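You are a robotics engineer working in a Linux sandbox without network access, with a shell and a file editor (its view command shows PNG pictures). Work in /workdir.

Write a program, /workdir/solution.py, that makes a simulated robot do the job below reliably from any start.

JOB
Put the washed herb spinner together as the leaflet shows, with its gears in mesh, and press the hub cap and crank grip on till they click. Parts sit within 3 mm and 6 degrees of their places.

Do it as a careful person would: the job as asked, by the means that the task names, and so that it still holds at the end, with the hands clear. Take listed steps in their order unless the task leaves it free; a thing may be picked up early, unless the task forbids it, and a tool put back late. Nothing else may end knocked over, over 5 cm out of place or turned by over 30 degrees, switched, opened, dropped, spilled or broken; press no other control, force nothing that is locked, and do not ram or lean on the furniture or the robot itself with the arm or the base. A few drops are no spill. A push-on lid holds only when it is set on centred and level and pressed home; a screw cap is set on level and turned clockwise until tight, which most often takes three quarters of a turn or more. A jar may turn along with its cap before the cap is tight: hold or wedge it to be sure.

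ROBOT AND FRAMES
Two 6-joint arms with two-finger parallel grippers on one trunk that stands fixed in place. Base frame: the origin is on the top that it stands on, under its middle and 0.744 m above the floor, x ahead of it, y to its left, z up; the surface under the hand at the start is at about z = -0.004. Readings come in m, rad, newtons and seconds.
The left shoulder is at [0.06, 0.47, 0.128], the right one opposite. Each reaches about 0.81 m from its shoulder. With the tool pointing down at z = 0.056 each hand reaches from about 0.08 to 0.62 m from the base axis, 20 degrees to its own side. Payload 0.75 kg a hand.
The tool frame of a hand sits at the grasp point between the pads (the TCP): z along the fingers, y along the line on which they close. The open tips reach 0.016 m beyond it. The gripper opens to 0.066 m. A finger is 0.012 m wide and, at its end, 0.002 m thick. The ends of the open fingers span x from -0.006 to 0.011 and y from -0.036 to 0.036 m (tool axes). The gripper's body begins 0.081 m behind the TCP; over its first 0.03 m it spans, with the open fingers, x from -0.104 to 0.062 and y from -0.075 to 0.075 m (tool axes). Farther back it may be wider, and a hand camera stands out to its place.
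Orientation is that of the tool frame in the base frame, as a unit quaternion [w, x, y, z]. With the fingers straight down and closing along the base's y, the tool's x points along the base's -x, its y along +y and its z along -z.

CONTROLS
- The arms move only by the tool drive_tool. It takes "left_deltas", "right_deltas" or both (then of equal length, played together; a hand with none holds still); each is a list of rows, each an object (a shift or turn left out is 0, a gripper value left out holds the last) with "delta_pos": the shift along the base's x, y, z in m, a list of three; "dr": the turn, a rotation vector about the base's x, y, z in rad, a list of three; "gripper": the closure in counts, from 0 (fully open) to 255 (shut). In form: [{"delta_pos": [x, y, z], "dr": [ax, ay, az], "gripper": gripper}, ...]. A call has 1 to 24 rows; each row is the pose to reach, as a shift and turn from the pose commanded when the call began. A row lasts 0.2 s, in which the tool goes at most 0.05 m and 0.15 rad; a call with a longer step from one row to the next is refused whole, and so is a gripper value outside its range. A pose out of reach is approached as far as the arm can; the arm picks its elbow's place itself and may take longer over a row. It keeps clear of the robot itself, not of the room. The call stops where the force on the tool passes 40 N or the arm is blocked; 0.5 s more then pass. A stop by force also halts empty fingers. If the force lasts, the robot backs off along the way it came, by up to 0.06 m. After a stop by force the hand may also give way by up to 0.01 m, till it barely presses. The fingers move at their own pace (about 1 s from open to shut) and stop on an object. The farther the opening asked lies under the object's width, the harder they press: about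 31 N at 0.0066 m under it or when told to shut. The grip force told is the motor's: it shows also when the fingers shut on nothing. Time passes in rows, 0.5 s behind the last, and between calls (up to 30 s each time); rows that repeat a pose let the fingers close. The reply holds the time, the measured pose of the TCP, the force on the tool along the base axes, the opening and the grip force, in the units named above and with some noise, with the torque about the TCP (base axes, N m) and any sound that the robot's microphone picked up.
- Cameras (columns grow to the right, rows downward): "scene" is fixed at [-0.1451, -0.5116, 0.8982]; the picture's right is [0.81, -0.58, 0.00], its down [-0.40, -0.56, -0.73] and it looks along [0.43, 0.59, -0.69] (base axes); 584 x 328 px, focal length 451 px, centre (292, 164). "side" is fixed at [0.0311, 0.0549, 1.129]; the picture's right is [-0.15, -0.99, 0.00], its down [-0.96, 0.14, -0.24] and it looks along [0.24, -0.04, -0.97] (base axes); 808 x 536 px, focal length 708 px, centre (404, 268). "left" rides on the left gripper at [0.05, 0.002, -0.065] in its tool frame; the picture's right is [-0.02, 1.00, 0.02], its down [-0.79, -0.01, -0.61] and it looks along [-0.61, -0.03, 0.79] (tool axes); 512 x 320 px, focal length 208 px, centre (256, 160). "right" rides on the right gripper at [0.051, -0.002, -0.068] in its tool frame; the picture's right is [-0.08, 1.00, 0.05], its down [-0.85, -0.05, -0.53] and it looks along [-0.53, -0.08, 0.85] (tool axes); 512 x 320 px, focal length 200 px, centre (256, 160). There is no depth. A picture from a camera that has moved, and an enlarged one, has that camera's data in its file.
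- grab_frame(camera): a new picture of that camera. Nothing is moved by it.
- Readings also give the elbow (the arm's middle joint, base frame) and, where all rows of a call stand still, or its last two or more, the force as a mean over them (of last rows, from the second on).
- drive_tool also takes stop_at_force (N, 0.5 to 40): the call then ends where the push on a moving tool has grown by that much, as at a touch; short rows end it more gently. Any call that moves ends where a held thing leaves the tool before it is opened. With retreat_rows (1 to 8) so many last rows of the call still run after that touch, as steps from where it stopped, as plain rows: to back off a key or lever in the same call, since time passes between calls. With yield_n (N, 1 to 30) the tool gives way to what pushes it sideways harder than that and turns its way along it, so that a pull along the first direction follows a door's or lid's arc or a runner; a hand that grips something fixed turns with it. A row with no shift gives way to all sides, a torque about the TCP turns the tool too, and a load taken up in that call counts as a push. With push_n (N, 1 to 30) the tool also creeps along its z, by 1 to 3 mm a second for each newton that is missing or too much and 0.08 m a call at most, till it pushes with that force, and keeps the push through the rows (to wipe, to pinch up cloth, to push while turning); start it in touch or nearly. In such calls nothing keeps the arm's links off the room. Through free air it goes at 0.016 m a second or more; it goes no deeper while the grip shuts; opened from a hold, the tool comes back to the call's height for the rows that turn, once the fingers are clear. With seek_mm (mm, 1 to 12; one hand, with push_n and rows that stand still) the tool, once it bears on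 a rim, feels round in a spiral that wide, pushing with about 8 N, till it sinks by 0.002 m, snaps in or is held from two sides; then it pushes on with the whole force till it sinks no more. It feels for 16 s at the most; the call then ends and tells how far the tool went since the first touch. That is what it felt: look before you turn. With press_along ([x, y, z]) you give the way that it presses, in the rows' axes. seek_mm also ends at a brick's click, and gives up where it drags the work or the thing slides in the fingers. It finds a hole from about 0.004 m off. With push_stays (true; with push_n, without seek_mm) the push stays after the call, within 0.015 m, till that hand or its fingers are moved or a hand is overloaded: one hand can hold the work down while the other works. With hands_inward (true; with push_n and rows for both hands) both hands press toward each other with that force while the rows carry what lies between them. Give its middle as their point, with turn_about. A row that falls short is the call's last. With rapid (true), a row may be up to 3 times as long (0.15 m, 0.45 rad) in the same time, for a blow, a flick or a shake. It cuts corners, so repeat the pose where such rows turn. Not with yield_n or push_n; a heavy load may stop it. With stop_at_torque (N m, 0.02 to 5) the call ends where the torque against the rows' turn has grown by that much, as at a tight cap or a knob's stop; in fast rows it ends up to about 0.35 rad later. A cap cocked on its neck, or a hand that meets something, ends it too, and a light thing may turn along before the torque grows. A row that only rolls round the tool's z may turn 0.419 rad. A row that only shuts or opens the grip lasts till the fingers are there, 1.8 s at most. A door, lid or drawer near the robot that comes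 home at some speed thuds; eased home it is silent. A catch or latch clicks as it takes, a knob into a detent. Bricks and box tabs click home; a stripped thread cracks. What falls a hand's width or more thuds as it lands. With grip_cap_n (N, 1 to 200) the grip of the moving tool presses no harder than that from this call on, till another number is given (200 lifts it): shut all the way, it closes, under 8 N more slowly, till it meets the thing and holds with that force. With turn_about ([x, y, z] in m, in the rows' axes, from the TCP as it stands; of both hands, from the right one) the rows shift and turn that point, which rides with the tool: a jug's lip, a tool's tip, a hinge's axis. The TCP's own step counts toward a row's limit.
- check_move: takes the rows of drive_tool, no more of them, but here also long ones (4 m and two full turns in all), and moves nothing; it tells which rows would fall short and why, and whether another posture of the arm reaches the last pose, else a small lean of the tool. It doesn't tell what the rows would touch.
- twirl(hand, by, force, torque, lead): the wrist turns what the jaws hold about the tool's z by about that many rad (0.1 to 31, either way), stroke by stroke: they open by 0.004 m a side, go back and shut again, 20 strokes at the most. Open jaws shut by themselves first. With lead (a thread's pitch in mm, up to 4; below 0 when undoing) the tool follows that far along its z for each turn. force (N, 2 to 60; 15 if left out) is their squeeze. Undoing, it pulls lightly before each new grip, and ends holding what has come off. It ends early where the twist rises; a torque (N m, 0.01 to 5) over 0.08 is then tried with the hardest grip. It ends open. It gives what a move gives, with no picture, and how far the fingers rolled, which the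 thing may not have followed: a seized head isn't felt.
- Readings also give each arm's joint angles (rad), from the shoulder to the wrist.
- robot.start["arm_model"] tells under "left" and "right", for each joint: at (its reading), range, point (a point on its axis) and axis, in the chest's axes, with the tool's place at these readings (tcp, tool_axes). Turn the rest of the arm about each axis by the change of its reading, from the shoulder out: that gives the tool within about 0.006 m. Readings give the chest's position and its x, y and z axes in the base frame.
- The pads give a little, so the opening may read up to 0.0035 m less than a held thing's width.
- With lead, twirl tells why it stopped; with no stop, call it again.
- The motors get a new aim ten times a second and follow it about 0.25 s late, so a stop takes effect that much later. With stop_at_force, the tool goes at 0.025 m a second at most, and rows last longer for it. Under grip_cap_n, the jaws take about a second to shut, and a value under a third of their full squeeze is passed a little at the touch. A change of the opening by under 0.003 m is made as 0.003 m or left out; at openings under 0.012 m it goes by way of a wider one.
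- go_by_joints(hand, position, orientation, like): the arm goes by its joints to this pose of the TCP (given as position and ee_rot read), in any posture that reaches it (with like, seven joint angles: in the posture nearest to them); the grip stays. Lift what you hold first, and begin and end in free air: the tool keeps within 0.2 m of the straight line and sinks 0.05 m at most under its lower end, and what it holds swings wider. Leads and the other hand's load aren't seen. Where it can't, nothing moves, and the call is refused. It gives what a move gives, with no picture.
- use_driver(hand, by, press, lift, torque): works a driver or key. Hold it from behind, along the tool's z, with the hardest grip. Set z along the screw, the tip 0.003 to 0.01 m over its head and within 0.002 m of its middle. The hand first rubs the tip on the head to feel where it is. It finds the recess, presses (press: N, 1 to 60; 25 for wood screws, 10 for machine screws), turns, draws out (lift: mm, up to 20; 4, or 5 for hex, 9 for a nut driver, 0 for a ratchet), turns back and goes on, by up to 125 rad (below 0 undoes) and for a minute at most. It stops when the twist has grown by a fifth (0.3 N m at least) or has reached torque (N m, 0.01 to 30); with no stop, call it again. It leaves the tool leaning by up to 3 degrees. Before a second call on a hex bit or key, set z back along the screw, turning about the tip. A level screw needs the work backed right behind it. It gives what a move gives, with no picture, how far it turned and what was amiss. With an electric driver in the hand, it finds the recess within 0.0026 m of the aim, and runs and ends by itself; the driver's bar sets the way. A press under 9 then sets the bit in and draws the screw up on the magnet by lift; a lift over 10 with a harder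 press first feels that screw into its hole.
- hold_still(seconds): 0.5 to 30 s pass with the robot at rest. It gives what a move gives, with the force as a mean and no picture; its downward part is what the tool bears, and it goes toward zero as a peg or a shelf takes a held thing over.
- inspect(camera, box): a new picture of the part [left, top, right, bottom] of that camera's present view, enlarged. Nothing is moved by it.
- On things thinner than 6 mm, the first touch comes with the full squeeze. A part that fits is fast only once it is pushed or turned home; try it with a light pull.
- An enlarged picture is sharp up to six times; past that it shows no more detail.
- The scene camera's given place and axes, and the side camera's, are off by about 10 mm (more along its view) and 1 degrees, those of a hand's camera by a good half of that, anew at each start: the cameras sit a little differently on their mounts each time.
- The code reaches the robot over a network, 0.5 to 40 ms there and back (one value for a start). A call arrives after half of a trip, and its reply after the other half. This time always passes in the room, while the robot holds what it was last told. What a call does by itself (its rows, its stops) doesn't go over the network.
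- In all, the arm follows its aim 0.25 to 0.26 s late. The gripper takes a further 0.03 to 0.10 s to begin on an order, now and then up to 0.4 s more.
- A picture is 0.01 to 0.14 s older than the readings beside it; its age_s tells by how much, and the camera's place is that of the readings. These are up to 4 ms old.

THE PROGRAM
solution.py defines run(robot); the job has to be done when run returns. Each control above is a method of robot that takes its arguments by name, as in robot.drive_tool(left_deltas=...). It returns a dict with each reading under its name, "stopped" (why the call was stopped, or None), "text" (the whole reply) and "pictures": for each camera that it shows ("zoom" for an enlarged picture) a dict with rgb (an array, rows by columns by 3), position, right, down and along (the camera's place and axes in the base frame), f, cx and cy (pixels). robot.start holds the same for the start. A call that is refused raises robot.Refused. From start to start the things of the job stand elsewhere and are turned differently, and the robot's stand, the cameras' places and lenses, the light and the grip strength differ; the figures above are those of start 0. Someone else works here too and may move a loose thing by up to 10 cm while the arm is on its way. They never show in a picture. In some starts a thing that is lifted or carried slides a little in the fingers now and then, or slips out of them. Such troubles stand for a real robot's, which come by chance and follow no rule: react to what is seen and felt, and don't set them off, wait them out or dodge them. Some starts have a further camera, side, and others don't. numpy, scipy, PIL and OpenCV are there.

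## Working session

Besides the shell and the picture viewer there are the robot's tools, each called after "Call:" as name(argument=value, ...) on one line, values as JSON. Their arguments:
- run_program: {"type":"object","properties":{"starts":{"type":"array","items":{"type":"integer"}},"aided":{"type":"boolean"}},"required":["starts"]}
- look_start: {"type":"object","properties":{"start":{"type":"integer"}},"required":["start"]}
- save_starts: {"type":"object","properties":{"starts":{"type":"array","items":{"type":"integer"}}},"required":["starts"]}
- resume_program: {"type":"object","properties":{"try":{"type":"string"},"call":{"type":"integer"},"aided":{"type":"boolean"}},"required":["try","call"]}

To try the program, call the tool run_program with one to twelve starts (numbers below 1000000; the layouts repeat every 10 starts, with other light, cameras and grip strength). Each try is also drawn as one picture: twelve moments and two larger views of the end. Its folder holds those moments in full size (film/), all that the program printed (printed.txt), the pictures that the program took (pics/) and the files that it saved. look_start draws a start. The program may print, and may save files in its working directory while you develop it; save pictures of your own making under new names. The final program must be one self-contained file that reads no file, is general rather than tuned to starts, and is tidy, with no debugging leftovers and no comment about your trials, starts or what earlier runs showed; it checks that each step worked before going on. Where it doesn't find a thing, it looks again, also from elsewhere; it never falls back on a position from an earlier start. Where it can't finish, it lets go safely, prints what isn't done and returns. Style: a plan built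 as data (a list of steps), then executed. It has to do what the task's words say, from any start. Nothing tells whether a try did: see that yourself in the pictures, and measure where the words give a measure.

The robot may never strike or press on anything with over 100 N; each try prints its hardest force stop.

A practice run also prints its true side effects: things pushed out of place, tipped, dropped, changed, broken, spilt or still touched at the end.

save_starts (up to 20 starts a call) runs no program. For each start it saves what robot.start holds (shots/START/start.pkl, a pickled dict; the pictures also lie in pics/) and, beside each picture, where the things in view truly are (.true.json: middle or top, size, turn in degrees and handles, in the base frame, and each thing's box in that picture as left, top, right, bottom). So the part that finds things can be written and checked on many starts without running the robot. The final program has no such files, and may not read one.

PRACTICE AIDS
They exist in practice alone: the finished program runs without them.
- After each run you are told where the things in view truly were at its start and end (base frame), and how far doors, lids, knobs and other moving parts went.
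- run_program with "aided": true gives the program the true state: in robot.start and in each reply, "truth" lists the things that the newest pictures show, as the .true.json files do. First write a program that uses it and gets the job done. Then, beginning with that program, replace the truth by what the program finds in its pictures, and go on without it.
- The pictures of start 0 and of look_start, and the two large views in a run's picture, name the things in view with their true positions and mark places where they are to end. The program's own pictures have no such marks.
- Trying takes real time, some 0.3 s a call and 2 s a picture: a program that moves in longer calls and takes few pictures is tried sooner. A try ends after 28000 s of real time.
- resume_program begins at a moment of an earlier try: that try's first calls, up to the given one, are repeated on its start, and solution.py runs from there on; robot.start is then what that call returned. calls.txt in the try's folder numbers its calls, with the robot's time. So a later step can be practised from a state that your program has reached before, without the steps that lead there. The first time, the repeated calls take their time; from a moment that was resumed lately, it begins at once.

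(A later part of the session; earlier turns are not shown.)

```bash
cd /workdir && cat src/10_head.py src/20_shape.py src/25_parts.py
```

```text
"""Puts the herb spinner together: basket, drive plate, lid, pinion, idlers, crank wheel, hub cap, crank grip.

Each part is found by its colour and then measured by fitting its known outline to the hand camera's
pictures. The held part and its seat are measured in the same view, so the arm's own errors cancel.
"""
import re
from dataclasses import dataclass, field
from itertools import product

import cv2
import numpy as np
from scipy.optimize import least_squares
from scipy.spatial.transform import Rotation

MM = 1e-3
DEG = np.pi / 180
UP = np.array([0.0, 0.0, 1.0])
WORK_AREA = (0.06, 0.66), (-0.36, 0.68)
norm, inv = np.linalg.norm, np.linalg.inv


# ---------------------------------------------------------------- geometry

def rot(vector):
    return Rotation.from_rotvec(np.array(vector, float)).as_matrix()


def rot_z(angle):
    return rot(UP * angle)


def rotvec(matrix):
    return Rotation.from_matrix(matrix).as_rotvec()


def pose(rotation=None, position=None):
    result = np.eye(4)
    if rotation is not None:
        result[:3, :3] = rotation
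    if position is not None:
        result[:3, 3] = position
    return result


def apply(frame, points):
    return np.asarray(points) @ frame[:3, :3].T + frame[:3, 3]


def shifted(frame, shift):
    return pose(frame[:3, :3], frame[:3, 3] + shift)


def nudged(frame, change):
    """The frame, shifted by change[:3] and turned about its own origin by change[3:]."""
    return pose(rot(change[3:6]) @ frame[:3, :3], frame[:3, 3] + change[:3])


def difference(goal, frame):
    return np.r_[goal[:3, 3] - frame[:3, 3], rotvec(goal[:3, :3] @ frame[:3, :3].T)]


def unit(vector):
    return vector / (norm(vector, axis=-1, keepdims=True) + 1e-12)


def swing(a, b):
    """The least turn that takes direction a to direction b, as a rotation vector."""
    axis = np.cross(a, b)
    return unit(axis) * np.arctan2(norm(axis), np.dot(a, b))


def wrap(angle, period=2 * np.pi):
    return (angle + period / 2) % period - period / 2


def bearing(vector):
    return np.arctan2(vector[1], vector[0])


def heading_of(tool):
    """The way that a hand faces: level, across its closing line, from its camera toward its fingers."""
    return bearing(tool[:3, 1]) - np.pi / 2


def facing(heading, lean=0.0):
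    """The tool's axes with the fingers down, its camera looking along heading, and the tips leaning that way."""
    return rot_z(heading) @ rot((0, -lean, 0)) @ np.diag([-1.0, 1.0, -1.0])


def polar(radius, angle, height=0.0):
    return np.stack(np.broadcast_arrays(radius * np.cos(angle), radius * np.sin(angle), height), -1)


# ---------------------------------------------------------------- shapes of the parts

class Shape:
    """A part's sharp edges and opaque faces, in mm about its own axis, from its foot up."""

    def __init__(self):
        self.points, self.tangents, self.tags = np.zeros((0, 3)), np.zeros((0, 3)), []
        self.faces, self.flanks, self.discs = [], [], []

    def _add(self, points, tangents, tag):
        self.points = np.vstack([self.points, points])
        self.tangents = np.vstack([self.tangents, np.broadcast_to(tangents, points.shape)])
        self.tags += [tag] * len(points)

    def lathe(self, tag, profile, rims=(), flanks=(), at=(0.0, 0.0)):
        """Adds a turned body: its (radius, height) profile, and which corners and stretches show as edges."""
        for i in rims:
            radius, height = profile[i]
            count = 24 if radius < 5.8 else 56 if radius < 20 else 140
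            angles = (np.arange(count) + 0.5) * 2 * np.pi / count
            self._add(polar(radius, angles, height) + [*at[:2], 0], polar(1, angles + np.pi / 2), tag)
        faces = [(*at[:2], *a, *b) for a, b in zip(profile, profile[1:])]
        self.faces += faces
        self.discs += [(*at[:2], height, radius) for radius, height in profile]
        self.flanks += [(faces[i], tag) for i in flanks]
        return self

    def line(self, tag, a, b, count):
        a, b = np.array(a, float), np.array(b, float)
        self._add(a + np.outer((np.arange(count) + 1) / (count + 1), b - a), unit(b - a), tag)
        return self

    def outline(self, eye):
        """Points, directions and tags of all edges, with the flanks' outlines as seen from eye."""
        points, tangents, tags = [self.points], [self.tangents], list(self.tags)
        shares = np.linspace(0.1, 0.9, 9)
        for (x, y, r0, z0, r1, z1), tag in self.flanks:
            toward = eye[:2] - (x, y)
            cosine = (r0 + (r1 - r0) * (eye[2] - z0) / (z1 - z0)) / (norm(toward) + 1e-9)
            if abs(cosine) < 0.95:
                for angle in bearing(toward) + np.array([-1, 1]) * np.arccos(cosine):
                    a, b = polar(r0, angle, z0), polar(r1, angle, z1)
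                    points.append(a + np.outer(shares, b - a) + (x, y, 0))
                    tangents.append(np.tile(unit(b - a), (len(shares), 1)))
                    tags += [tag] * len(shares)
        return np.vstack(points), np.vstack(tangents), np.array(tags)

    def hides(self, points, eye):
        """Which of the points a face of this shape hides from eye."""
        x, y, r0, z0, r1, z1 = np.array(self.faces, float).T
        ray = unit(eye - points)
        dx, dy, dz = ray.T[:, :, None]
        px, py, pz = points[:, :1] - x, points[:, 1:2] - y, points[:, 2:] - z0
        flat = z0 == z1
        rise = np.where(flat, 1.0, z1 - z0)
        slope = (r1 - r0) / rise
        with np.errstate(all="ignore"):
            t = -pz / dz
            radius = np.hypot(px + t * dx, py + t * dy)
            hit = flat & (t > 0.6) & ((radius - r0) * (radius - r1) < 0)
            level = r0 + slope * pz
            a = dx * dx + dy * dy - (slope * dz) ** 2
            b = px * dx + py * dy - level * slope * dz
            root = np.sqrt(b * b - a * (px * px + py * py - level * level))
            for t in ((-b - root) / a, (-b + root) / a):
                hit |= ~flat & (t > 0.6) & (np.abs((pz + t * dz) / rise - 0.5) < 0.5)
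        return hit.any(1)


class Fingers(Shape):
    """The outline of both fingers as the hand's camera sees it, in mm in the tool frame."""
    EDGES = (((6.5, 0, 15), (-2, 0, 15), 10), ((-1.99, -0.23, 16), (-16.86, 3.93, -24), 24),
             ((7.3, 0.78, 16), (10.84, 8.85, -2), 16))

    def __init__(self, opening):
        super().__init__()
        self.half = opening / MM / 2
        for side in (-1, 1):
            for a, b, count in self.EDGES:
                self.line("finger", self.place(a, side), self.place(b, side), count)

    def place(self, point, side):
        return np.add(point, (0, self.half, 0)) * (1, side, 1)

    def hides(self, points, eye):
        hidden = np.zeros(len(points), bool)
        for side in (-1, 1):
            inside = (side * points[:, 1] > self.half) | (points[:, 0] < 3)
            for a, b, _ in self.EDGES:
                normal = unit(np.cross(self.place(a, side) - eye, self.place(b, side) - eye))
                inside &= (points - eye) @ normal * np.sign((self.place((2, 2, 4), side) - eye) @ normal) > 0.01
            hidden |= inside
        return hidden


def add_hexagon(shape, radius, top, foot=None):
    corners = (np.arange(7) + 0.5) * 60 * DEG
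    for a, b in zip(corners, corners[1:]):
        shape.line("hex", polar(radius, a, top), polar(radius, b, top), 6)
        if foot is not None:
            shape.line("hex", polar(radius, a, top), polar(radius, a, foot), 10)
    return shape


def add_teeth(shape, count, root):
    tip = root + 3.85
    shape.discs.append((0, 0, 9, tip))
    for angle in np.arange(count) * 2 * np.pi / count:
        turn = rot_z(angle)
        shape.line("teeth", turn @ (root, 0, 9), turn @ (tip, 0, 9), 3)
        for side in (-1, 1):
            shape.line("teeth", turn @ (tip, 0.4 * side, 1.2), turn @ (tip, 0.4 * side, 7.5), 2)
            shape.line("teeth", turn @ (root, 1.7 * side, 1.2), turn @ (tip, 0.4 * side, 1.2), 2)
    return shape


def lid_shape():
    shape = Shape().lathe("body", [(78.75, 0), (78.75, 12), (52.3, 12), (52.3, 24), (50.4, 24), (49, 22.4),
                                   (49, 12), (7.5, 12), (7.5, 9)], range(8))
    for angle in np.arange(3) * 120 * DEG:
        shape.lathe("pins", [(3, 12), (3, 26), (2, 27), (0, 27)], (0, 1), (0,), polar(PIN_CIRCLE, angle))
    return shape


@dataclass(frozen=True)
class Hold:
    """Where the fingertips take a part: how far off its axis, how high, how thick it is there, how wide they open."""
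    radius: float
    height: float
    width: float
    opening: float


@dataclass(frozen=True)
class Mark:
    """The edges that show how a part is turned, the angle after which they repeat, and the step to seek them by."""
    tag: str
    period: float
    step: float = 2.0


@dataclass(frozen=True, eq=False)
class Kind:
    """What is known of a part beforehand, in mm and degrees at the nominal size."""
    shape: Shape
    tone: tuple  # weights of log red, green and blue that set it off from the table
    rims: tuple  # (radius, height) of the circles that make its silhouette
    hold: Hold
    mark: Mark = None
    lean: float = 0.0  # how far the hand may lean while fitting it

    @property
    def radius(self):
        return self.rims[0][0]

    @property
    def large(self):
        return self.radius > 30


PIN_CIRCLE, CRANK_ARM = 27.0, 36.0
PINION_TEETH, IDLER_TEETH, RING_TEETH = 12, 15, 42
ROUND = ("body", "shaft")
STEEL, GREEN, WHITE, RED, YELLOW, BLACK = (-1, 0, 1), (-1, 1, 0), (0, 0, 1), (1, -1, 0), (0, 1, -1), (-0.5, -0.3, 0)

BOWL = Kind(
    Shape().lathe("body", [(64.6, 2), (74.77, 82), (71.66, 82), (62, 4), (0, 4)], (1, 2), (0,))
           .lathe("body", [(26, 4), (26, 9), (5, 9), (5, 14.5), (1.5, 18), (0, 18)], (1, 2, 3, 4), (2, 3)),
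    STEEL, ((74.8, 82),), Hold(72.5, 69, 3, 26))
BASKET = Kind(
    Shape().lathe("body", [(54.8, 0), (63.75, 62), (60.7, 62), (51.9, 4), (5.5, 4), (5.5, 0)], range(5), (0,)),
    GREEN, ((63.8, 62), (54.8, 0)), Hold(61.6, 53, 3, 26), lean=15)
PLATE = Kind(
    add_hexagon(Shape().lathe("body", [(59, 0), (60, 6), (63.8, 6), (63.8, 9), (7, 9)], (2, 3))
                       .lathe("shaft", [(7, 9), (7, 21.4), (4.9, 21.4), (4.9, 37.7), (4, 39.1), (4, 54), (3, 55.2),
                                        (0, 55.2)], (0, 1, 4, 5, 6), (0, 4)), 5.8, 37.7, 21.4),
    WHITE, ((63.8, 8),), Hold(0, 41, 8, 30), Mark("hex", 60), lean=15)
LID = Kind(lid_shape(), WHITE, ((78.8, 12), (78.8, 0)), Hold(50.65, 14, 3.3, 22), Mark("pins", 120), lean=40)
PINION = Kind(
    add_teeth(add_hexagon(Shape().lathe("body", [(9.78, 0), (9.78, 9), (9.78, 18), (6.3, 18), (6.3, 0)], (2,), (1,)),
                          6.1, 18), PINION_TEETH, 9.78),
    RED, ((12.5, 3), (9.8, 18)), Hold(0, 11, 19.6, 32), Mark("hex", 60))
IDLER = Kind(
    add_teeth(Shape().lathe("body", [(12.8, 0), (12.8, 9), (7, 9), (7, 18), (3.27, 18), (3.27, 0)],
                            (1, 2, 3, 4), (2,)), IDLER_TEETH, 12.8),
    YELLOW, ((15.5, 7),), Hold(0, 10.5, 14, 26), Mark("teeth", 24, 1.5))
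WHEEL = Kind(
    Shape().lathe("body", [(48.3, 1.7), (48.3, 23), (47.35, 24.1), (4.45, 24.1), (4.45, 20)], range(4), (0,))
           .lathe("pins", [(6.5, 24.1), (6.5, 27), (5, 27), (5, 43), (4, 44), (0, 44)], range(5), (2,), (CRANK_ARM, 0)),
    GREEN, ((48.3, 24), (48.3, 2)), Hold(CRANK_ARM, 30, 10, 28), Mark("pins", 360, 3), lean=30)
CAP = Kind(Shape().lathe("body", [(11, 0), (11, 12), (9, 14), (0, 14)], range(3), (0,)),
           WHITE, ((11, 13), (11, 0)), Hold(0, 3.5, 22, 38))
GRIP = Kind(Shape().lathe("body", [(10.45, 0), (10.45, 25), (7.5, 28), (0, 28)], range(3), (0,)),
            BLACK, ((10.5, 26), (10.5, 0)), Hold(0, 12, 21, 38))
```

```bash
cd /workdir && cat src/30_view.py
```

```text
# ---------------------------------------------------------------- measuring in pictures

class Picture:
    def __init__(self, data):
        self.rgb = cv2.GaussianBlur(np.asarray(data["rgb"], np.float32), (0, 0), 0.7)
        self.f, self.centre = float(data["f"]), np.array([data["cx"], data["cy"]], float) - 0.5
        self.size = np.array(self.rgb.shape[1::-1])
        axes = np.array([data["right"], data["down"], data["along"]]).T
        self.camera = pose(Rotation.from_matrix(axes).as_matrix(), data["position"])

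    def project(self, local):
        return local[..., :2] / np.maximum(local[..., 2:], 1e-3) * self.f + self.centre

    def shows(self, pixels, margin=3):
        return ((pixels > margin) & (pixels < self.size - 1 - margin)).all(-1)

    def sample(self, pixels, image=None):
        pixels = np.asarray(pixels, np.float32)
        return cv2.remap(self.rgb if image is None else image, pixels[..., 0], pixels[..., 1],
                         cv2.INTER_LINEAR, borderMode=cv2.BORDER_REPLICATE)

    def edges_across(self, pixels, normals, reach):
        """Offsets (px) and strengths (0 to 1) of the clearest edges along each normal."""
        steps = np.arange(-reach - 4, reach + 5)
        line = pixels[:, None] + steps[:, None] * normals[:, None]
        along = normals[:, None, ::-1] * (1, -1)
        colour = np.mean([self.sample(line + k * along) for k in (-2, -1, 0, 1, 2)], 0)
        slope = (colour[:, 2:] - colour[:, :-2]) / 2
        size = norm(slope, axis=-1)
        before, middle, after = size[:, 2:-4], size[:, 3:-3], size[:, 4:-2]
        sharp = np.minimum(middle, norm(slope[:, 3:-3] - (slope[:, :-6] + slope[:, 6:]) / 2, axis=-1))
        sharp = sharp / (1.0 + 0.008 * colour[:, 4:-4].mean(-1))
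        strength = np.where((middle > before) & (middle >= after), sharp ** 2 / (sharp ** 2 + 2 * sharp + 1.5), 0)
        offset = steps[4:-4] + 0.5 * (before - after) / np.minimum(before - 2 * middle + after, -1e-6)
        best = np.argsort(-strength, 1)[:, :5]
        return np.take_along_axis(offset, best, 1), np.take_along_axis(strength, best, 1)


@dataclass
class Fit:
    pose: np.ndarray
    score: float = 0.0
    count: int = 0
    scores: dict = field(default_factory=dict)
    spread: np.ndarray = field(default_factory=lambda: np.eye(6))


class View:
    """The pictures taken from one place of a camera, and the fitting of shapes to them."""

    def __init__(self, picture, camera, scale):
        self.pictures, self.camera, self.scale = [picture], camera, scale * MM
        self.screens, self.source = [], None

    def zoom(self, points, margin=0.0):
        """Adds an enlarged picture of the region that holds these points."""
        if len(points) == 0:
            return
        whole, local = self.pictures[0], self.local(np.atleast_2d(points))
        pixels, rim = whole.project(local), margin * whole.f / max(local[:, 2].min(), 0.03)
        low, high = np.clip(pixels.min(0) - rim, 0, whole.size), np.clip(pixels.max(0) + rim, 0, whole.size)
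        share = max(((high - low) / whole.size).max(), 1 / 6)
        if share < 0.8 and (high > low).all():
            corner = np.clip((low + high - whole.size * share) / 2, 0, whole.size * (1 - share))
            self.pictures.append(Picture(self.source(np.r_[corner, corner + whole.size * share].round(2).tolist())))

    def screen(self, shape, frame, scale=None):
        """Declares a body that hides what lies behind it."""
        self.screens.append((shape, inv(frame), scale or self.scale))

    def hidden(self, points):
        hidden = np.zeros(len(points), bool)
        for shape, back, scale in self.screens:
            hidden |= shape.hides(apply(back, points) / scale, apply(back, self.camera[:3, 3]) / scale)
        return hidden

    def local(self, points):
        return (points - self.camera[:3, 3]) @ self.camera[:3, :3]

    def outline(self, shape, frame, only=None):
        """The visible edge points of a shape at this pose, with their directions and tags."""
        eye = apply(inv(frame), self.camera[:3, 3]) / self.scale
        points, tangents, tags = shape.outline(eye)
        world = apply(frame, points * self.scale)
        keep = self.pictures[0].shows(self.pictures[0].project(self.local(world)))
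        if only is not None:
            keep &= np.isin(tags, only)
        keep[keep] = ~shape.hides(points[keep], eye) & ~self.hidden(world[keep])
        return world[keep], tangents[keep] @ frame[:3, :3].T, tags[keep]

    def edges(self, points, tangents, reach):
        """For each point: the direction across its edge, the offsets (m) and strengths of edges seen there, and the blur."""
        local, heading = self.local(points), tangents @ self.camera[:3, :3]
        flat = local[:, :2] / local[:, 2:]
        normals = unit(heading[:, :2] - flat * heading[:, 2:])[:, ::-1] * (1, -1)
        across = np.c_[normals, -(normals * flat).sum(1)] @ self.camera[:3, :3].T
        offsets, strengths, blur = np.zeros((len(points), 5)), np.zeros((len(points), 5)), np.ones(len(points))
        left = np.ones(len(points), bool)
        for picture in sorted(self.pictures, key=lambda p: -p.f):
            pixels = picture.project(local)
            mine = left & picture.shows(pixels)
            if mine.any():
                grain = local[mine, 2] / picture.f
                width = int(np.clip(reach / np.median(grain), 3, 60))
                found, strengths[mine] = picture.edges_across(pixels[mine], normals[mine], width)
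                offsets[mine], blur[mine] = found * grain[:, None], np.hypot(0.55 * grain, 0.08 * MM)
                left &= ~mine
        return across, offsets, strengths, blur

    def support(self, shape, frame, only=None, slack=0.0):
        """How well the picture's edges bear out the shape at this pose, from 0 to 1."""
        points, tangents, _ = self.outline(shape, frame, only)
        if len(points) < 4:
            return 0.0
        _, offsets, strengths, blur = self.edges(points, tangents, 2 * slack)
        width = np.hypot(blur, slack)[:, None]
        return float((strengths * np.exp(-0.5 * (offsets / width) ** 2)).max(1).sum() / (len(points) + 6))

    def _settle(self, shape, frame, prior, stiffness, reach, only):
        """One round of fitting: edges are gathered once, and several starts are annealed onto them."""
        points, tangents, tags = self.outline(shape, frame, only)
        if len(points) < 12:
            return Fit(frame)
        across, offsets, strengths, blur = self.edges(points, tangents, reach)
        slope = np.c_[across, np.cross(points - frame[:3, 3], across)]
        home = difference(prior, frame)
        loose = inv(slope.T @ slope / (len(points) * (reach / 6) ** 2) + stiffness)
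        starts = 16 if reach > 1.2 * MM else 1
        change = np.random.default_rng(0).standard_normal((starts, 6)) @ np.linalg.cholesky(loose).T
        change[0] = 0
        for share in np.r_[np.geomspace(0.3, 0.02, 10), 0, 0, 0]:
            width = np.hypot(blur, reach * share)
            miss = offsets - (change @ slope.T)[..., None]
            pull = strengths * np.exp(-0.5 * (miss / width[:, None]) ** 2)
            nearest = pull.argmax(-1)[..., None]
            weight = np.take_along_axis(pull, nearest, -1)[..., 0]
            weighted = slope.T * (weight / width ** 2)[:, None]
            hessian = weighted @ slope + stiffness
            push = weighted @ np.take_along_axis(miss, nearest, -1) + ((home - change) @ stiffness)[..., None]
            change = change + np.linalg.solve(hessian, push)[..., 0]
        strain = (((change - home) @ stiffness) * (change - home)).sum(1)
        best = np.argmax(weight.sum(1) - strain / 2)
        scores = {tag: float(weight[best, tags == tag].mean()) for tag in set(tags.tolist())}
        return Fit(nudged(frame, change[best]), float(weight[best].mean()), len(points), scores, inv(hessian[best]))

    def fit(self, shape, guess, shift, tilt, spin=0.01 * DEG, only=None, reach=None):
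        """Fits a shape's pose, given a guess and its likely errors in place, tilt and turn about its axis."""
        axes = guess[:3, :3]
        stiffness = np.zeros((6, 6))
        stiffness[:3, :3] = axes @ np.diag(np.ones(3) / np.square(shift)) @ axes.T
        stiffness[3:, 3:] = axes @ np.diag(1 / np.square([tilt, tilt, spin])) @ axes.T
        result, reach = Fit(guess), reach or min(2.5 * np.max(shift), 8 * MM)
        for width in (reach, reach / 2, min(reach / 4, 1.1 * MM), 0.4 * MM):
            result = self._settle(shape, result.pose, guess, stiffness, width, only)
        return result

    def search(self, shape, guess, radius, depth, only=None):
        """The pose, shifted across and along the line of sight, at which the shape's edges match best."""
        points, tangents, _ = self.outline(shape, guess, only)
        if len(points) < 12:
            return guess
        thin = slice(None, None, len(points) // 200 + 1)
        local, heading = self.local(points[thin]), tangents[thin] @ self.camera[:3, :3]
        picture = max((p for p in self.pictures if p.shows(p.project(local)).mean() > 0.8), key=lambda p: p.f)
        ray = unit(local.mean(0))
        step = max(radius / 14, 0.8 * norm(local.mean(0)) / picture.f)
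        heading = heading[:, :2] - local[:, :2] / local[:, 2:] * heading[:, 2:]
        bins = np.round((np.arctan2(heading[:, 1], heading[:, 0]) / np.pi + 0.5) * 6).astype(int) % 6
        maps = self._edge_maps(picture, 0.7 * step * picture.f / np.median(local[:, 2]))
        side = unit(np.cross(ray, (0, 1, 0)))
        across, along = np.arange(-radius, radius + step / 2, step), np.linspace(-depth, depth, 7)
        shifts = np.stack(np.meshgrid(across, across, along), -1).reshape(-1, 3) @ [side, np.cross(ray, side), ray]
        pixels = np.clip(np.round(picture.project(local + shifts[:, None])), 0, picture.size - 1).astype(int)
        best = maps[bins, pixels[..., 1], pixels[..., 0]].sum(1).argmax()
        return shifted(guess, self.camera[:3, :3] @ shifts[best])

    @staticmethod
    def _edge_maps(picture, blur):
        fine = picture.rgb - cv2.GaussianBlur(picture.rgb, (0, 0), 3)
        dx, dy = cv2.Sobel(fine, -1, 1, 0) / 8, cv2.Sobel(fine, -1, 0, 1) / 8
        floor = 1.5 + 0.02 * picture.rgb.mean(-1)
        sizes = np.array([norm(dx * np.cos(a) + dy * np.sin(a), axis=-1) for a in np.arange(6) * np.pi / 6])
        maps = (sizes - sizes.mean(0)) / (sizes.max(0) + floor)
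        maps[:, [0, -1]], maps[:, :, [0, -1]] = 0, 0
        return np.array([cv2.GaussianBlur(m, (0, 0), max(blur, 0.6)) for m in maps])

    def spin(self, shape, frame, mark):
        """The pose, turned about its axis, at which the marking edges match best."""
        turns = [frame @ pose(rot_z(a * DEG)) for a in np.arange(-mark.period / 2, mark.period / 2, mark.step)]
        slack = (0.5 if mark.tag == "pins" else 0.15) * MM
        return max(turns, key=lambda turned: self.support(shape, turned, [mark.tag], slack))

    def spots(self, kind, floor, count=4, cell=2.5 * MM):
        """Likely places of a part that stands at this height, by its colour against its surround: (clarity, foot)."""
        picture = self.pictures[0]
        grid = np.stack(np.meshgrid(*(np.arange(*span, cell) for span in WORK_AREA), [floor]), -1)[:, :, 0]
        tones = (np.log(picture.rgb + 10) @ kind.tone).astype(np.float32)
        angles, contrasts = np.arange(24) * np.pi / 12, []
        for radius, height in kind.rims:
            points = grid + UP * height * self.scale
            pixels = picture.project(self.local(points))
            seen = picture.shows(pixels, 0)
            seen[seen] = ~self.hidden(points[seen])
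            tone = cv2.blur(np.where(seen, picture.sample(pixels, tones), -1e4), (2, 2))
            tone[tone < -1e2] = np.nan
            inner, outer = (np.array([np.roll(tone, -np.round(step[1::-1]).astype(int), (0, 1))
                                      for step in polar((radius + side * (4.5 + radius / 25)) * self.scale / cell, angles)])
                            for side in (-1, 1))
            contrasts.append(np.nan_to_num(np.tanh((inner - outer) / 0.35)))
        clarity = cv2.GaussianBlur((np.max(contrasts, 0) + np.min(contrasts, 0) / 4).mean(0), (0, 0), 0.8)
        peaks = (clarity == cv2.dilate(clarity, np.ones((15, 15)))) & (clarity > 0.3)
        return sorted(zip(clarity[peaks].tolist(), grid[peaks]), key=lambda spot: -spot[0])[:count]
```

```bash
cd /workdir && cat src/40_arm.py
```

```text
# ---------------------------------------------------------------- the arms

class Setback(Exception):
    """A step did not work out and has to be begun again."""


class Chain:
    """The kinematics of one arm."""
    JOINTS = [0, 1, 3, 4, 5, 6]
    LEAST_ELBOW, MOST_STRETCH, MOST_BEND = 0.4, 0.592, 2.08
    STIFFNESS = np.array([43.0, 265.0, 227.0, 78.0, 37.0, 10.0])
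    SOFTNESS = np.array([[0, 0, 0], [30, 30, 10], [0, 31, 40], [0, 0, 0], [0, 0, 31], [0, 0, 0]]) * 1e-3

    def __init__(self, start, side):
        model, chest = start["arm_model"][side], np.array(start["chest position"])
        self.rest, self.limits, points, axes = (np.array(model[key], float)[self.JOINTS]
                                                for key in ("at", "range", "point", "axis"))
        self.points, self.axes = points + chest, unit(axes)
        self.spins = np.array([np.cross(np.eye(3), axis) for axis in self.axes])
        self.rest_tool = pose(Rotation.from_matrix(np.array(model["tool_axes"]).T).as_matrix(), model["tcp"] + chest)
        self.shoulder, elbow, wrist = self.points[[1, 2, 4]]
        self.span = norm(elbow - self.shoulder) + norm(wrist - elbow)
        self.hand = norm(self.rest_tool[:3, 3] - wrist)
        self.limits[2, 0] = self.LEAST_ELBOW

    def links(self, joints):
        turns = (joints - self.rest)[:, None, None]
        turns = np.eye(3) + np.sin(turns) * self.spins + (1 - np.cos(turns)) * self.spins @ self.spins
        frames = [np.eye(4)]
        for turn, point in zip(turns, self.points):
            frames.append(frames[-1] @ pose(turn, point - turn @ point))
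        return np.array(frames[1:])

    def forward(self, joints):
        return self.links(joints)[-1] @ self.rest_tool

    def skeleton(self, joints):
        """The joints' axes, a point on each, and the TCP."""
        frames = self.links(joints)
        axes = np.einsum("kij,kj->ki", frames[:, :3, :3], self.axes)
        points = np.einsum("kij,kj->ki", frames[:, :3, :3], self.points) + frames[:, :3, 3]
        return axes, points, (frames[-1] @ self.rest_tool)[:3, 3]

    def jacobian(self, joints):
        axes, points, tcp = self.skeleton(joints)
        return np.c_[np.cross(axes, tcp - points), axes].T

    def droop(self, joints):
        """How far each joint's aim has to lead it to bear the arm's own weight."""
        axes, points, tcp = self.skeleton(joints)
        limbs = np.diff([points[1], points[2], points[4], tcp], axis=0)
        return (self.SOFTNESS * np.cross(axes[:, None], limbs)[..., 2]).sum(1)

    def inverse(self, goal, joints):
        for _ in range(25):
            error = difference(goal, self.forward(joints))
            if np.abs(error).max() < 1e-6:
                break
            slope = self.jacobian(joints)
            step = np.linalg.solve(slope.T @ slope + 1e-5 * np.eye(6), slope.T @ error)
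            joints = np.clip(joints + step * min(1, 0.5 / np.abs(step).max()), *self.limits.T)
        return joints

    def posture(self, tool):
        """How far the wrist is from the shoulder at this pose, how far it is bent, and how far it is twisted."""
        wrist = tool[:3, 3] - self.hand * tool[:3, 2] - self.shoulder
        stretch = norm(wrist)
        slope = np.arcsin(wrist[2] / stretch) - np.arccos(min(stretch / self.span, 1))
        forearm = polar(np.cos(slope), bearing(wrist), np.sin(slope))
        return stretch, np.arccos(forearm @ tool[:3, 2]), wrap(heading_of(tool) - bearing(wrist))

    def within_reach(self, tool):
        """The pose, drawn in toward the shoulder as far as it takes to reach it."""
        inward = -polar(MM, bearing(tool[:3, 3] - self.shoulder))
        for _ in range(250):
            stretch, bend, _ = self.posture(tool)
            if stretch < self.MOST_STRETCH and bend < self.MOST_BEND:
                break
            tool = shifted(tool, inward)
        return tool


class Arm:
    """One arm with its gripper and camera. Its moves take up the joints' friction in advance."""
    FRICTION = np.array([4.2, 7.5, 6.5, 1.8, 1.6, 4.0]) * 1e-3
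    NUDGE = np.array([0, 0, 0, 0, 0, 0.04])
    FINE = [1, 3, 4, 5]
    FULL_OPENING = 66.1 * MM

    def __init__(self, robot, side):
        self.robot, self.side, self.chain = robot, side, Chain(robot.start, side)
        self.offsets, self.strain, self.lead, self.friction = np.zeros(6), np.zeros(6), np.zeros(6), self.FRICTION
        self.last_way, self.last_lag, self.reversals = np.zeros(6), np.zeros(6), np.zeros(6)
        self.load, self.clicked, self.calibrated = None, False, False
        self._take(robot.start)
        self._reset_aim(self.chain.droop(self.reading))
        self.mount = inv(self.tool) @ Picture(robot.start["pictures"][side]).camera

    def _take(self, reply):
        self.reply = reply
        self.reading = np.array(reply[self.side + "_joint angles"], float)[Chain.JOINTS]
        self.opening = reply[self.side + "_grip_width"]
        self.clicked |= re.search(r"heard.*(snap|click)", reply.get("text") or "") is not None

    def _reset_aim(self, lead):
        self.wanted, self.aim, self.strain = self.reading, self.reading + lead, np.zeros(6)

    def _rebase(self):
        """Takes the place where the arm has come to rest as the one that its present aim stands for."""
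        self.wanted = self.reading
        self.lead = self.aim - self.reading - self.strain - self.chain.droop(self.reading)

    @property
    def joints(self):
        return self.reading + self.offsets

    @property
    def tool(self):
        return self.chain.forward(self.joints)

    @property
    def goal(self):
        """Where the tool would be if nothing held it back."""
        return self.chain.forward(self.wanted + self.offsets)

    @property
    def held_up(self):
        """How far something keeps the tool above its goal."""
        return self.tool[2, 3] - self.goal[2, 3]

    def heading(self, point):
        return bearing(point[:2] - self.chain.shoulder[:2])

    def _drive(self, rows, **options):
        self._take(self.robot.drive_tool(**{self.side + "_deltas": rows}, **options))
        note_reply(self)  #dbg

    def _send(self, aims):
        """Sends joint aims as rows of tool poses, split where a step is too long for one row."""
        rows = [self.aim]
        for aim in aims:
            step = difference(self.chain.forward(aim), self.chain.forward(rows[-1]))
            count = int(max(norm(step[:3]) / 0.044, norm(step[3:]) / 0.135)) + 1
            rows += list(np.linspace(rows[-1], aim, count + 1)[1:])
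        for first in range(1, len(rows), 24):
            batch, origin = rows[first:first + 24], self.chain.forward(self.aim)
            changes = [difference(self.chain.forward(aim), origin).tolist() for aim in batch]
            self._drive([{"delta_pos": change[:3], "dr": change[3:]} for change in changes])
            self.aim = batch[-1]
            if self.reply["stopped"] or "short" in self.reply["text"]:
                self._reset_aim(self.chain.droop(self.reading))
                raise Setback(f"the {self.side} arm stopped ({self.reply['stopped'] or 'out of reach'})")

    def _follow(self, path, touching):
        """Takes the joints along a path, each aim leading by the friction in its direction of travel."""
        aims, anchor = [self.aim], path[0]
        travel = np.ptp(path, axis=0)
        for joints in path[1:]:
            moving = np.abs(joints - anchor) > np.minimum(0.5e-3, travel / 20)
            self.strain = np.where(moving, np.sign(joints - anchor) * self.friction, self.strain) * (travel > 0.4e-3)
            anchor, self.wanted = np.where(moving, joints, anchor), joints - self.offsets
            aims.append(self.wanted + self.chain.droop(self.wanted) + self.lead + self.strain)
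        before, last = self.reading, aims[-1]
        # The motors ignore a tiny step, unless it comes together with a roll of the wrist.
        if not touching and norm(difference(self.chain.forward(last), self.chain.forward(self.aim))[:3]) < 2 * MM:
            aims[-1:] = last + self.NUDGE, last
        self._send(aims[1:] + [last])
        if touching:
            self.last_way = np.zeros(6)
        else:
            self._learn_friction(self.reading - before)

    def _learn_friction(self, moved):
        """A joint that has turned back shows its friction in how far its lag has changed."""
        lag = self.aim - self.reading - self.chain.droop(self.reading)
        way = np.sign(self.strain) * (moved * np.sign(self.strain) > 1.5e-3)
        if np.abs(moved[1:3]).max() > 0.2:
            self.last_way = np.zeros(6)
        turned = way * self.last_way < 0
        self.reversals += turned
        surprise = np.clip(way * (lag - self.last_lag) / 2 - 0.3e-3 - self.friction, -3e-3, 3e-3)
        self.friction = np.clip(self.friction + turned * surprise / np.minimum(self.reversals + 1.5, 6),
                                0.1e-3, 2 * self.FRICTION)
        self.last_way, self.last_lag = np.where(way, way, self.last_way), np.where(way, lag, self.last_lag)

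    def move(self, *goals, speed=0.16, touching=False):
        """Moves the tool through poses in straight lines. In touch it goes on from its goal, not from its place."""
        if not touching:
            self._rebase()
        path, origin = [self.wanted + self.offsets], self.goal
        for goal in goals:
            change = difference(goal, origin)
            length = max(norm(change[:3]), 0.3 * norm(change[3:])) / (0.2 * speed)
            paces = np.ones(1) if length < 0.4 else np.r_[0.35, np.ones(int(length + 0.3)), 0.35]
            for share in np.cumsum(paces) / paces.sum():
                path.append(self.chain.inverse(self.chain.within_reach(nudged(origin, change * share)), path[-1]))
            origin = goal
        self._follow(path, touching)
        note("   move", self.side, change * U, "miss", difference(self.tool, goal) * U, "W", self.friction * 1e3)  #dbg

    def travel(self, goal, height):
        """Goes to a pose by way of this height, turning the way round that keeps the wrist from winding up."""
        here = self.tool
        up, over = (shifted(end, UP * max(0.0, height - end[2, 3])) for end in (here, goal))
        turn = self.chain.posture(over)[2] - self.chain.posture(up)[2]
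        turn += wrap(self.heading(over[:3, 3]) - self.heading(up[:3, 3]))
        halfway = [pose(rot_z(turn / 2) @ up[:3, :3], (up[:3, 3] + over[:3, 3]) / 2)] * bool(abs(turn) > 2.2)
        self.move(*[up] * bool(height > here[2, 3]), *halfway, *[over] * bool(height > goal[2, 3]), goal)

    def trim(self, point, shift, spin=0.0, touching=False):
        """Shifts a point of the tool finely. The waist and the elbow, whose steps are coarse, stay still."""
        if not touching:
            self._rebase()
        joints, step = self.wanted + self.offsets, np.zeros(6)
        slope = self.chain.jacobian(joints)[:, self.FINE]
        at_point = slope[:3] + np.cross(slope[3:].T, point - self.tool[:3, 3]).T
        step[self.FINE] = np.linalg.solve(np.vstack([at_point, slope[5]]), np.r_[shift, spin])
        rows = int(max(norm(shift) / (4 * MM), abs(spin) / (4 * DEG))) + 1
        self._follow(np.linspace(joints, joints + step, rows + 1), touching)
        note("   trim", np.array(shift) / MM, spin / DEG, "miss", difference(self.tool, self.goal)[:3] / MM)  #dbg

    def bear_down(self, newtons):
        """Adds a straight downward push, by leading each soft joint with its share of the load."""
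        joints = self.wanted + self.offsets
        step = -newtons * self.chain.jacobian(self.joints)[2] / Chain.STIFFNESS
        self._follow(np.linspace(joints, joints + step, int(abs(newtons) / 4) + 2), touching=True)
        note("   bear", newtons, "miss", difference(self.tool, self.goal)[:3] / MM, "F", self.reply[self.side + "_wrist_force"])  #dbg

    def relax(self):
        """Takes the push off whatever the hand bears on."""
        self.move(self.tool, speed=0.04, touching=True)

    def grip(self, opening):
        counts = int(np.clip(round(255 * (1 - opening / self.FULL_OPENING)), 0, 255))
        self._drive([{"gripper": counts}] * 2)

    def look(self, scale):
        """A new view of the hand's camera, in which the fingers hide what they cover."""
        reply = self.robot.grab_frame(camera=self.side)
        view = View(Picture(reply["pictures"][self.side]), self.tool @ self.mount, scale)
        view.screen(Fingers(self.opening), self.tool, MM)
        view.source = lambda box: self.robot.inspect(camera=self.side, box=box)["pictures"]["zoom"]
        return view

    def calibrate(self):
        """Finds where the camera really sits, from the dark outline of the open fingers."""
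        if self.calibrated:
            return
        view, fingers, tool = self.look(1.0), Fingers(self.opening), self.tool
        view.screens = []
        picture, points = view.pictures[0], view.local(apply(tool, fingers.points * MM))
        cores = np.array([fingers.place((2, 2, 4), side) for side in np.sign(fingers.points[:, 1])])
        pixels = picture.project(points)
        ahead = picture.project(view.local(apply(tool, (fingers.points + fingers.tangents) * MM)))
        inward = unit(ahead - pixels)[:, ::-1] * (2.5, -2.5)
        inward *= np.sign(((picture.project(view.local(apply(tool, cores * MM))) - pixels) * inward).sum(1))[:, None]
        steps = np.arange(-15, 16) * MM
        shifts = np.stack(np.meshgrid(steps, steps, 1.5 * steps[::2]), -1).reshape(-1, 3)
        pixels, light = picture.project(points + shifts[:, None]), np.log(picture.rgb.max(-1) + 12)
        contrast = np.tanh(2 * (picture.sample(pixels - inward, light) - picture.sample(pixels + inward, light)))
        guess = shifted(tool, view.camera[:3, :3] @ shifts[contrast.mean(1).argmax()])
        fit = view.fit(fingers, guess, 3 * MM, 0.4 * DEG, 0.4 * DEG, reach=1.5 * MM)
        if fit.score > 0.6:
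            self.mount, self.calibrated = inv(fit.pose) @ view.camera, True
        note("FINGERS", self.side, fit.score)  #dbg
```

```bash
cd /workdir && cat src/50_scene.py src/60_plan.py
```

```text
# ---------------------------------------------------------------- what lies where

@dataclass(eq=False)
class Part:
    name: str
    kind: Kind
    pose: np.ndarray = None  # of the middle of its foot, or None while it isn't found
    hand: np.ndarray = None  # its pose in the tool frame, while it is held
    seated: bool = False

    @property
    def place(self):
        return self.pose[:3, 3]

    @property
    def yaw(self):
        return bearing(self.pose[:3, 0])


class Scene:
    """The poses of the parts, their common size, and the height of the table."""
    LOOKOUTS = (0.35, 0.29), (0.35, 0.42), (0.35, 0.55), (0.35, 0.16), (0.32, 0.07)
    MORE_LOOKOUTS = (0.24, 0.08), (0.42, 0.19), (0.25, 0.27), (0.44, 0.35), (0.28, 0.48), (0.44, 0.50), (0.36, 0.64)
    CALIBRATION_POSTS = (0.0, 0.0, 0.24), (-0.01, 0.06, 0.165), (-0.01, -0.06, 0.165), (0.01, 0.0, 0.125)
    LEAST_SCORE = 0.3

    def __init__(self, kinds):
        self.parts = {name: Part(name, kind) for name, kind in kinds.items()}
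        self.scale, self.table = 1.0, 0.0

    @property
    def unit(self):
        """The length of a nominal millimetre."""
        return self.scale * MM

    def others(self, part=None):
        return [other for other in self.parts.values() if other is not part and other.pose is not None]

    def columns(self, parts):
        """Upright cylinders that cover these parts: x, y, top and radius of each."""
        columns = [np.zeros((0, 4))]
        for part in parts:
            discs = np.array(part.kind.shape.discs) * self.unit
            tops = apply(part.pose, discs[:, :3]) + UP * discs[:, 3:] * norm(part.pose[:2, 2])
            columns.append(np.c_[tops, discs[:, 3]])
        return np.vstack(columns)

    def match(self, view, kind, guess, doubt, tilt, depth=4 * MM, turned=False):
        """The best fit of a kind of part within doubt of a guess."""
        shape, starts = kind.shape, [guess]
        view.zoom(view.outline(shape, guess)[0], doubt + 3 * MM)
        if doubt > 8 * MM:
            starts.append(view.search(shape, guess, doubt, 2.5 * depth, ROUND))
        starts.append(view.search(shape, starts[-1], 5 * MM, depth, ROUND))
        reach = (5 if kind.large else 2) * MM
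        fits = [view.fit(shape, start, (4 * MM, 4 * MM, depth), tilt, only=ROUND, reach=reach) for start in starts]
        best = max(fits, key=lambda fit: fit.score * np.sqrt(fit.count))
        if kind.mark and best.score > self.LEAST_SCORE / 2:
            sought = turned or not kind.large
            start = view.spin(shape, best.pose, kind.mark) if sought else best.pose
            marked = view.fit(shape, start, MM, tilt, (3 if sought else 0.8) * DEG, reach=1.1 * MM)
            best.pose, best.scores = marked.pose, marked.scores
        return best

    def measure(self, view, part, doubt, tilt=2 * DEG, **options):
        """Measures a part anew in a view. It has to be within doubt of where it was."""
        view.screens = view.screens[:1]
        for other in self.others(part):
            if norm(other.place - part.place) < 0.16:
                view.screen(other.kind.shape, other.pose)
        fit = self.match(view, part.kind, part.pose, doubt, tilt, **options)
        note_fit(view, part, fit)  #dbg
        if fit.score < self.LEAST_SCORE:
            fit = self.match(view, part.kind, part.pose, doubt + 15 * MM, 8 * DEG, turned=True)
            note_fit(view, part, fit)  #dbg
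        if fit.score < self.LEAST_SCORE:
            raise Setback(f"the {part.name} is not where it should be")
        part.pose = fit.pose

    def measure_held(self, view, arm, part, **options):
        part.pose = arm.tool @ part.hand
        self.measure(view, part, 2 * MM, **options)
        part.hand = inv(arm.tool) @ part.pose

    def measure_stack(self, view, part, doubt):
        """Measures a seated part, and moves the other seated parts along with it."""
        before = part.pose
        self.measure(view, part, doubt)
        for other in self.others(part):
            if other.seated:
                other.pose = part.pose @ inv(before) @ other.pose

    def _overlaps(self, kind, place, other_kind, other_place):
        return norm((place - other_place)[:2]) < (kind.radius + other_kind.radius - 10) * self.unit

    def _sort_out(self, sightings, parts):
        """Gives each part the best sighting of its kind that overlaps no better one."""
        chosen = {}
        for kind, fit in sorted(sightings, key=lambda sighting: (not sighting[0].large, -sighting[1].score)):
            free = [part for part in parts if part.kind is kind and part not in chosen]
            if free and not any(self._overlaps(kind, fit.pose[:3, 3], part.kind, taken.pose[:3, 3])
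                                for part, taken in chosen.items()):
                chosen[free[0]] = fit
        return chosen

    def survey(self, arm, parts, tilt=1.5 * DEG, depth=1.5 * MM):
        """Looks the table over from one lookout after another, until these parts are found."""
        for part in parts:
            part.pose = None
        sightings, chosen = [], {}
        for lookout in self.LOOKOUTS + self.MORE_LOOKOUTS:
            arm.travel(pose(facing(-np.pi / 2), (*lookout, 0.25)), 0.2)
            arm.calibrate()
            view = arm.look(self.scale)
            for other in self.others():
                view.screen(other.kind.shape, other.pose)
            for kind in sorted({part.kind for part in parts}, key=lambda kind: -kind.radius):
                for clarity, place in view.spots(kind, self.table):
                    sure = {part: fit for part, fit in chosen.items() if fit.score > 0.45}
                    taken = [(p.kind, f.pose[:3, 3]) for p, f in sure.items()] + [(p.kind, p.place) for p in self.others()]
                    if (clarity < 0.6 or norm((place - view.camera[:3, 3])[:2]) > (0.3 if lookout[1] > 0.1 else 0.45)
                            or any(self._overlaps(kind, place, *other) for other in taken)):
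                        continue
                    view.pictures = view.pictures[:1]
                    fit = self.match(view, kind, pose(None, place), 10 * MM, tilt, depth, turned=True)
                    note_spot(view, kind, clarity, fit)  #dbg
                    if fit.score > self.LEAST_SCORE:
                        sightings.append((kind, fit))
                        chosen = self._sort_out(sightings, parts)
            if sum(fit.score > 0.45 for fit in chosen.values()) == len(parts):
                break
        for part, fit in chosen.items():
            part.pose = pose(rot_z(bearing(fit.pose[:3, 0])), fit.pose[:3, 3])

    def calibrate(self, arm, part, known):
        """Finds an arm's joint offsets from views of a large part; unless that is known, also its place and size."""
        place, sights = part.place.copy(), []
        for post in self.CALIBRATION_POSTS:
            position = place + rot_z(arm.heading(place)) @ post
            arm.travel(pose(facing(arm.heading(position)), position), 0.16)
            arm.calibrate()
            view = arm.look(self.scale)
            self.measure(view, part, 35 * MM, tilt=4 * DEG)
            sights.append((arm.reading, inv(view.camera) @ part.pose))
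        slope = arm.chain.jacobian(arm.reading)[:3]

        def misfits(x):
            seen = np.array([arm.chain.forward(reading + x[:6] * DEG) @ arm.mount @ pose(local[:3, :3], local[:3, 3] * x[6])
                             for reading, local in sights])
            return np.c_[(seen[:, :3, 3] - x[7:]) / (0.55 * MM), seen[:, :2, 2] / (0.2 * DEG)].ravel()

        def residuals(x):
            return np.r_[misfits(x), x[:6] / (1, 0.5, 0.7, 3, 3, 3), slope @ x[:6] * DEG / (2 * MM),
                         known * (x[6] - 1) / 0.002, known * (x[7:] - place) / (1.5 * MM)]

        x = least_squares(residuals, np.r_[np.zeros(6), 1, place], x_scale="jac").x
        note("CALIB", arm.side, x[:6], self.scale * x[6] * 100, x[7:] / MM, np.abs(misfits(x)).max())  #dbg
        if np.abs(misfits(x)).max() > 6:
            raise Setback(f"the views of the {part.name} do not agree")
        arm.offsets, part.pose = x[:6] * DEG, pose(rot_z(part.yaw), x[7:])
        if not known:
            self.scale, self.table = self.scale * x[6], x[9]


# ---------------------------------------------------------------- choosing grasps

TIP = np.array([2.5, 0.0, 15.0]) * MM


def hand_hull(opening):
    """Points on the fingers, camera, body and wrist of a hand, in the tool frame."""
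    half, points = opening / MM / 2, []
    for rise in np.r_[0:96:8]:
        width = 1 + 0.45 * rise if rise < 52 else 43
        points += product((-2.4 - 0.37 * rise, 7.4 + 0.2 * rise), (-half - width, -half, half, half + width), [rise])
    points += product((40, 72), (-23, 0, 23), (66, 82))
    points += product(np.linspace(-104, 62, 9), np.linspace(-75, 75, 8), (96, 126))
    points += product((-42, 0, 42), (-42, 0, 42), (155, 185, 215))
    return (np.array(points) * (1, 1, -1)) * MM + UP * TIP[2]


@dataclass
class Grasp:
    """A way to take a part: the hand's heading and lean and, for a rim, the side of the part that it takes."""
    arm: Arm
    heading: float
    lean: float
    side: int
    cost: float = np.inf

    def tool(self, part, unit):
        hold, axes = part.kind.hold, facing(self.heading, self.lean)
        around = part.yaw if part.kind is WHEEL else self.heading + self.side * np.pi / 2
        spot = polar(hold.radius, around - part.yaw, hold.height + 5 * np.sin(self.lean))
        return pose(axes, apply(part.pose, spot * unit) - axes @ TIP)


class Planner:
    """Rates poses of a hand by its reach and by the room around it."""
    HEADINGS = np.arange(-180, 180, 15) * DEG
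    LEANS = 0, 15, 30, 40
    STRANGERS_HEIGHT = 0.135

    def __init__(self, scene):
        """Whatever lies beyond the outermost parts is taken to be somebody else's ground."""
        self.scene = scene
        x, y, _, radius = scene.columns(scene.others()).T
        self.back, self.right, self.left = (x + radius).max(), (y - radius).min() + 0.02, (y + radius).max()

    def cost(self, arm, tool, hull, columns):
        stretch, bend, twist = arm.chain.posture(tool)
        if not (0.17 < stretch < Chain.MOST_STRETCH - 4 * MM and 0.3 < bend < Chain.MOST_BEND and abs(twist) < 2.6):
            return np.inf
        points = apply(tool, hull)
        aside = norm(points[:, None, :2] - columns[:, :2], axis=-1) - columns[:, 3]
        gap = np.maximum(aside, points[:, 2:] - columns[:, 2]).min(initial=1.0)
        if gap < MM:
            return np.inf
        x, y, z = (points - UP * self.scene.table).T
        beyond = np.max([self.right - y, y - self.left, x - self.back - 0.4 * z, 0.09 - np.hypot(x, y)], 0)
        trespass = (beyond.clip(0) * (self.STRANGERS_HEIGHT - z).clip(0)).max()
        return (0.25 * abs(twist) + (max(0, stretch - 0.55) / 0.016) ** 2 + (max(0, 0.016 - gap) / 0.005) ** 2
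                + trespass / 0.0015)

    def safe_height(self, arm, goal, part):
        """The height at which a hand and its load clear everything on the way to a pose, however they turn."""
        hull = hand_hull(arm.opening)
        if part is not None:
            foot = polar(part.kind.radius * self.scene.unit, np.arange(12) * np.pi / 6)
            hull = np.vstack([hull, apply(part.hand, foot)])
        points = np.vstack([hull @ tool[:3, :3].T for tool in (arm.tool, goal)])
        way = np.linspace(arm.tool[:2, 3], goal[:2, 3], 30)
        columns = self.scene.columns(self.scene.others(part))
        room = np.r_[norm(way[:, None] - columns[:, :2], axis=-1).min(0) - columns[:, 3],
                     min(way[:, 1].min() - self.right, self.left - way[:, 1].max())]
        tops = np.r_[columns[:, 2] + 18 * MM, self.scene.table + self.STRANGERS_HEIGHT]
        near = room < norm(points[:, :2], axis=1, keepdims=True) + 30 * MM
        return np.where(near, tops - points[:, 2:], 0).max()

    def grasp(self, part, arms, most_lean, lean_cost):
        """The best grasp of a part that these arms have."""
        hull, columns = hand_hull(part.kind.hold.opening * MM), self.scene.columns(self.scene.others(part))
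        columns = columns[norm(columns[:, :2] - part.place[:2], axis=1) > columns[:, 3] + 2 * MM]
        leans = [lean * DEG for lean in self.LEANS if lean <= most_lean]
        grasps = [Grasp(*way) for way in product(arms, self.HEADINGS, leans, (1, -1)[:1 + part.kind.large])]
        for grasp in grasps:
            grasp.cost = self.cost(grasp.arm, grasp.tool(part, self.scene.unit), hull, columns) + lean_cost * grasp.lean
            if part.kind is WHEEL:
                ahead = np.cos(grasp.heading - part.yaw)
                grasp.cost += ahead ** 2 if ahead > -0.3 else np.inf
        return min(grasps, key=lambda grasp: grasp.cost)

    def delivery(self, arm, part, foot, axis=UP):
        """The best pose of the hand in which the held part stands on this spot, and its cost."""
        hull = hand_hull(arm.opening + 10 * MM)
        columns = self.scene.columns(self.scene.others(part))
        upright = rot(swing(part.pose[:3, 2], axis)) @ part.pose[:3, :3]
        tools = [pose(rot(axis * turn) @ upright, foot) @ inv(part.hand) for turn in self.HEADINGS]
        costs = [self.cost(arm, tool, hull, columns)
                 + (max(0, norm((tool[:3, 3] - arm.chain.shoulder)[:2]) - 0.46) / 0.04) ** 2 * (arm.side == "left")
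                 for tool in tools]
        return tools[np.argmin(costs)], min(costs)

    def free_spot(self, arm, part, fitter):
        """The pose in which a hand sets its part down on a free spot that is handy for the fitting arm."""
        spots = np.array(list(product(np.arange(0.16, 0.48, 0.02), np.arange(-0.04, 0.44, 0.02), [self.scene.table])))
        x, y, top, radius = self.scene.columns(self.scene.others(part)).T
        gaps = np.hypot(spots[:, :1] - x, spots[:, 1:2] - y) - radius - part.kind.radius * self.scene.unit
        crowding = ((0.03 + 0.6 * top - gaps).clip(0).max(1) / 0.02) ** 2
        far = sum(((norm((spots - each.chain.shoulder)[:, :2], axis=1) - reach).clip(0) / 0.025) ** 2
                  for each, reach in ((fitter, 0.47), (arm, 0.56)))
        costs = np.where(gaps.min(1) > 5 * MM, crowding + far + norm(spots - part.place, axis=1), np.inf)
        choices = [(*self.delivery(arm, part, spots[i]), costs[i]) for i in np.argsort(costs)[:25]]
        tool, *costs = min(choices, key=lambda choice: choice[1] + choice[2])
        if np.isinf(sum(costs)):
            raise Setback(f"there is no room to set the {part.name} down")
        return tool
```

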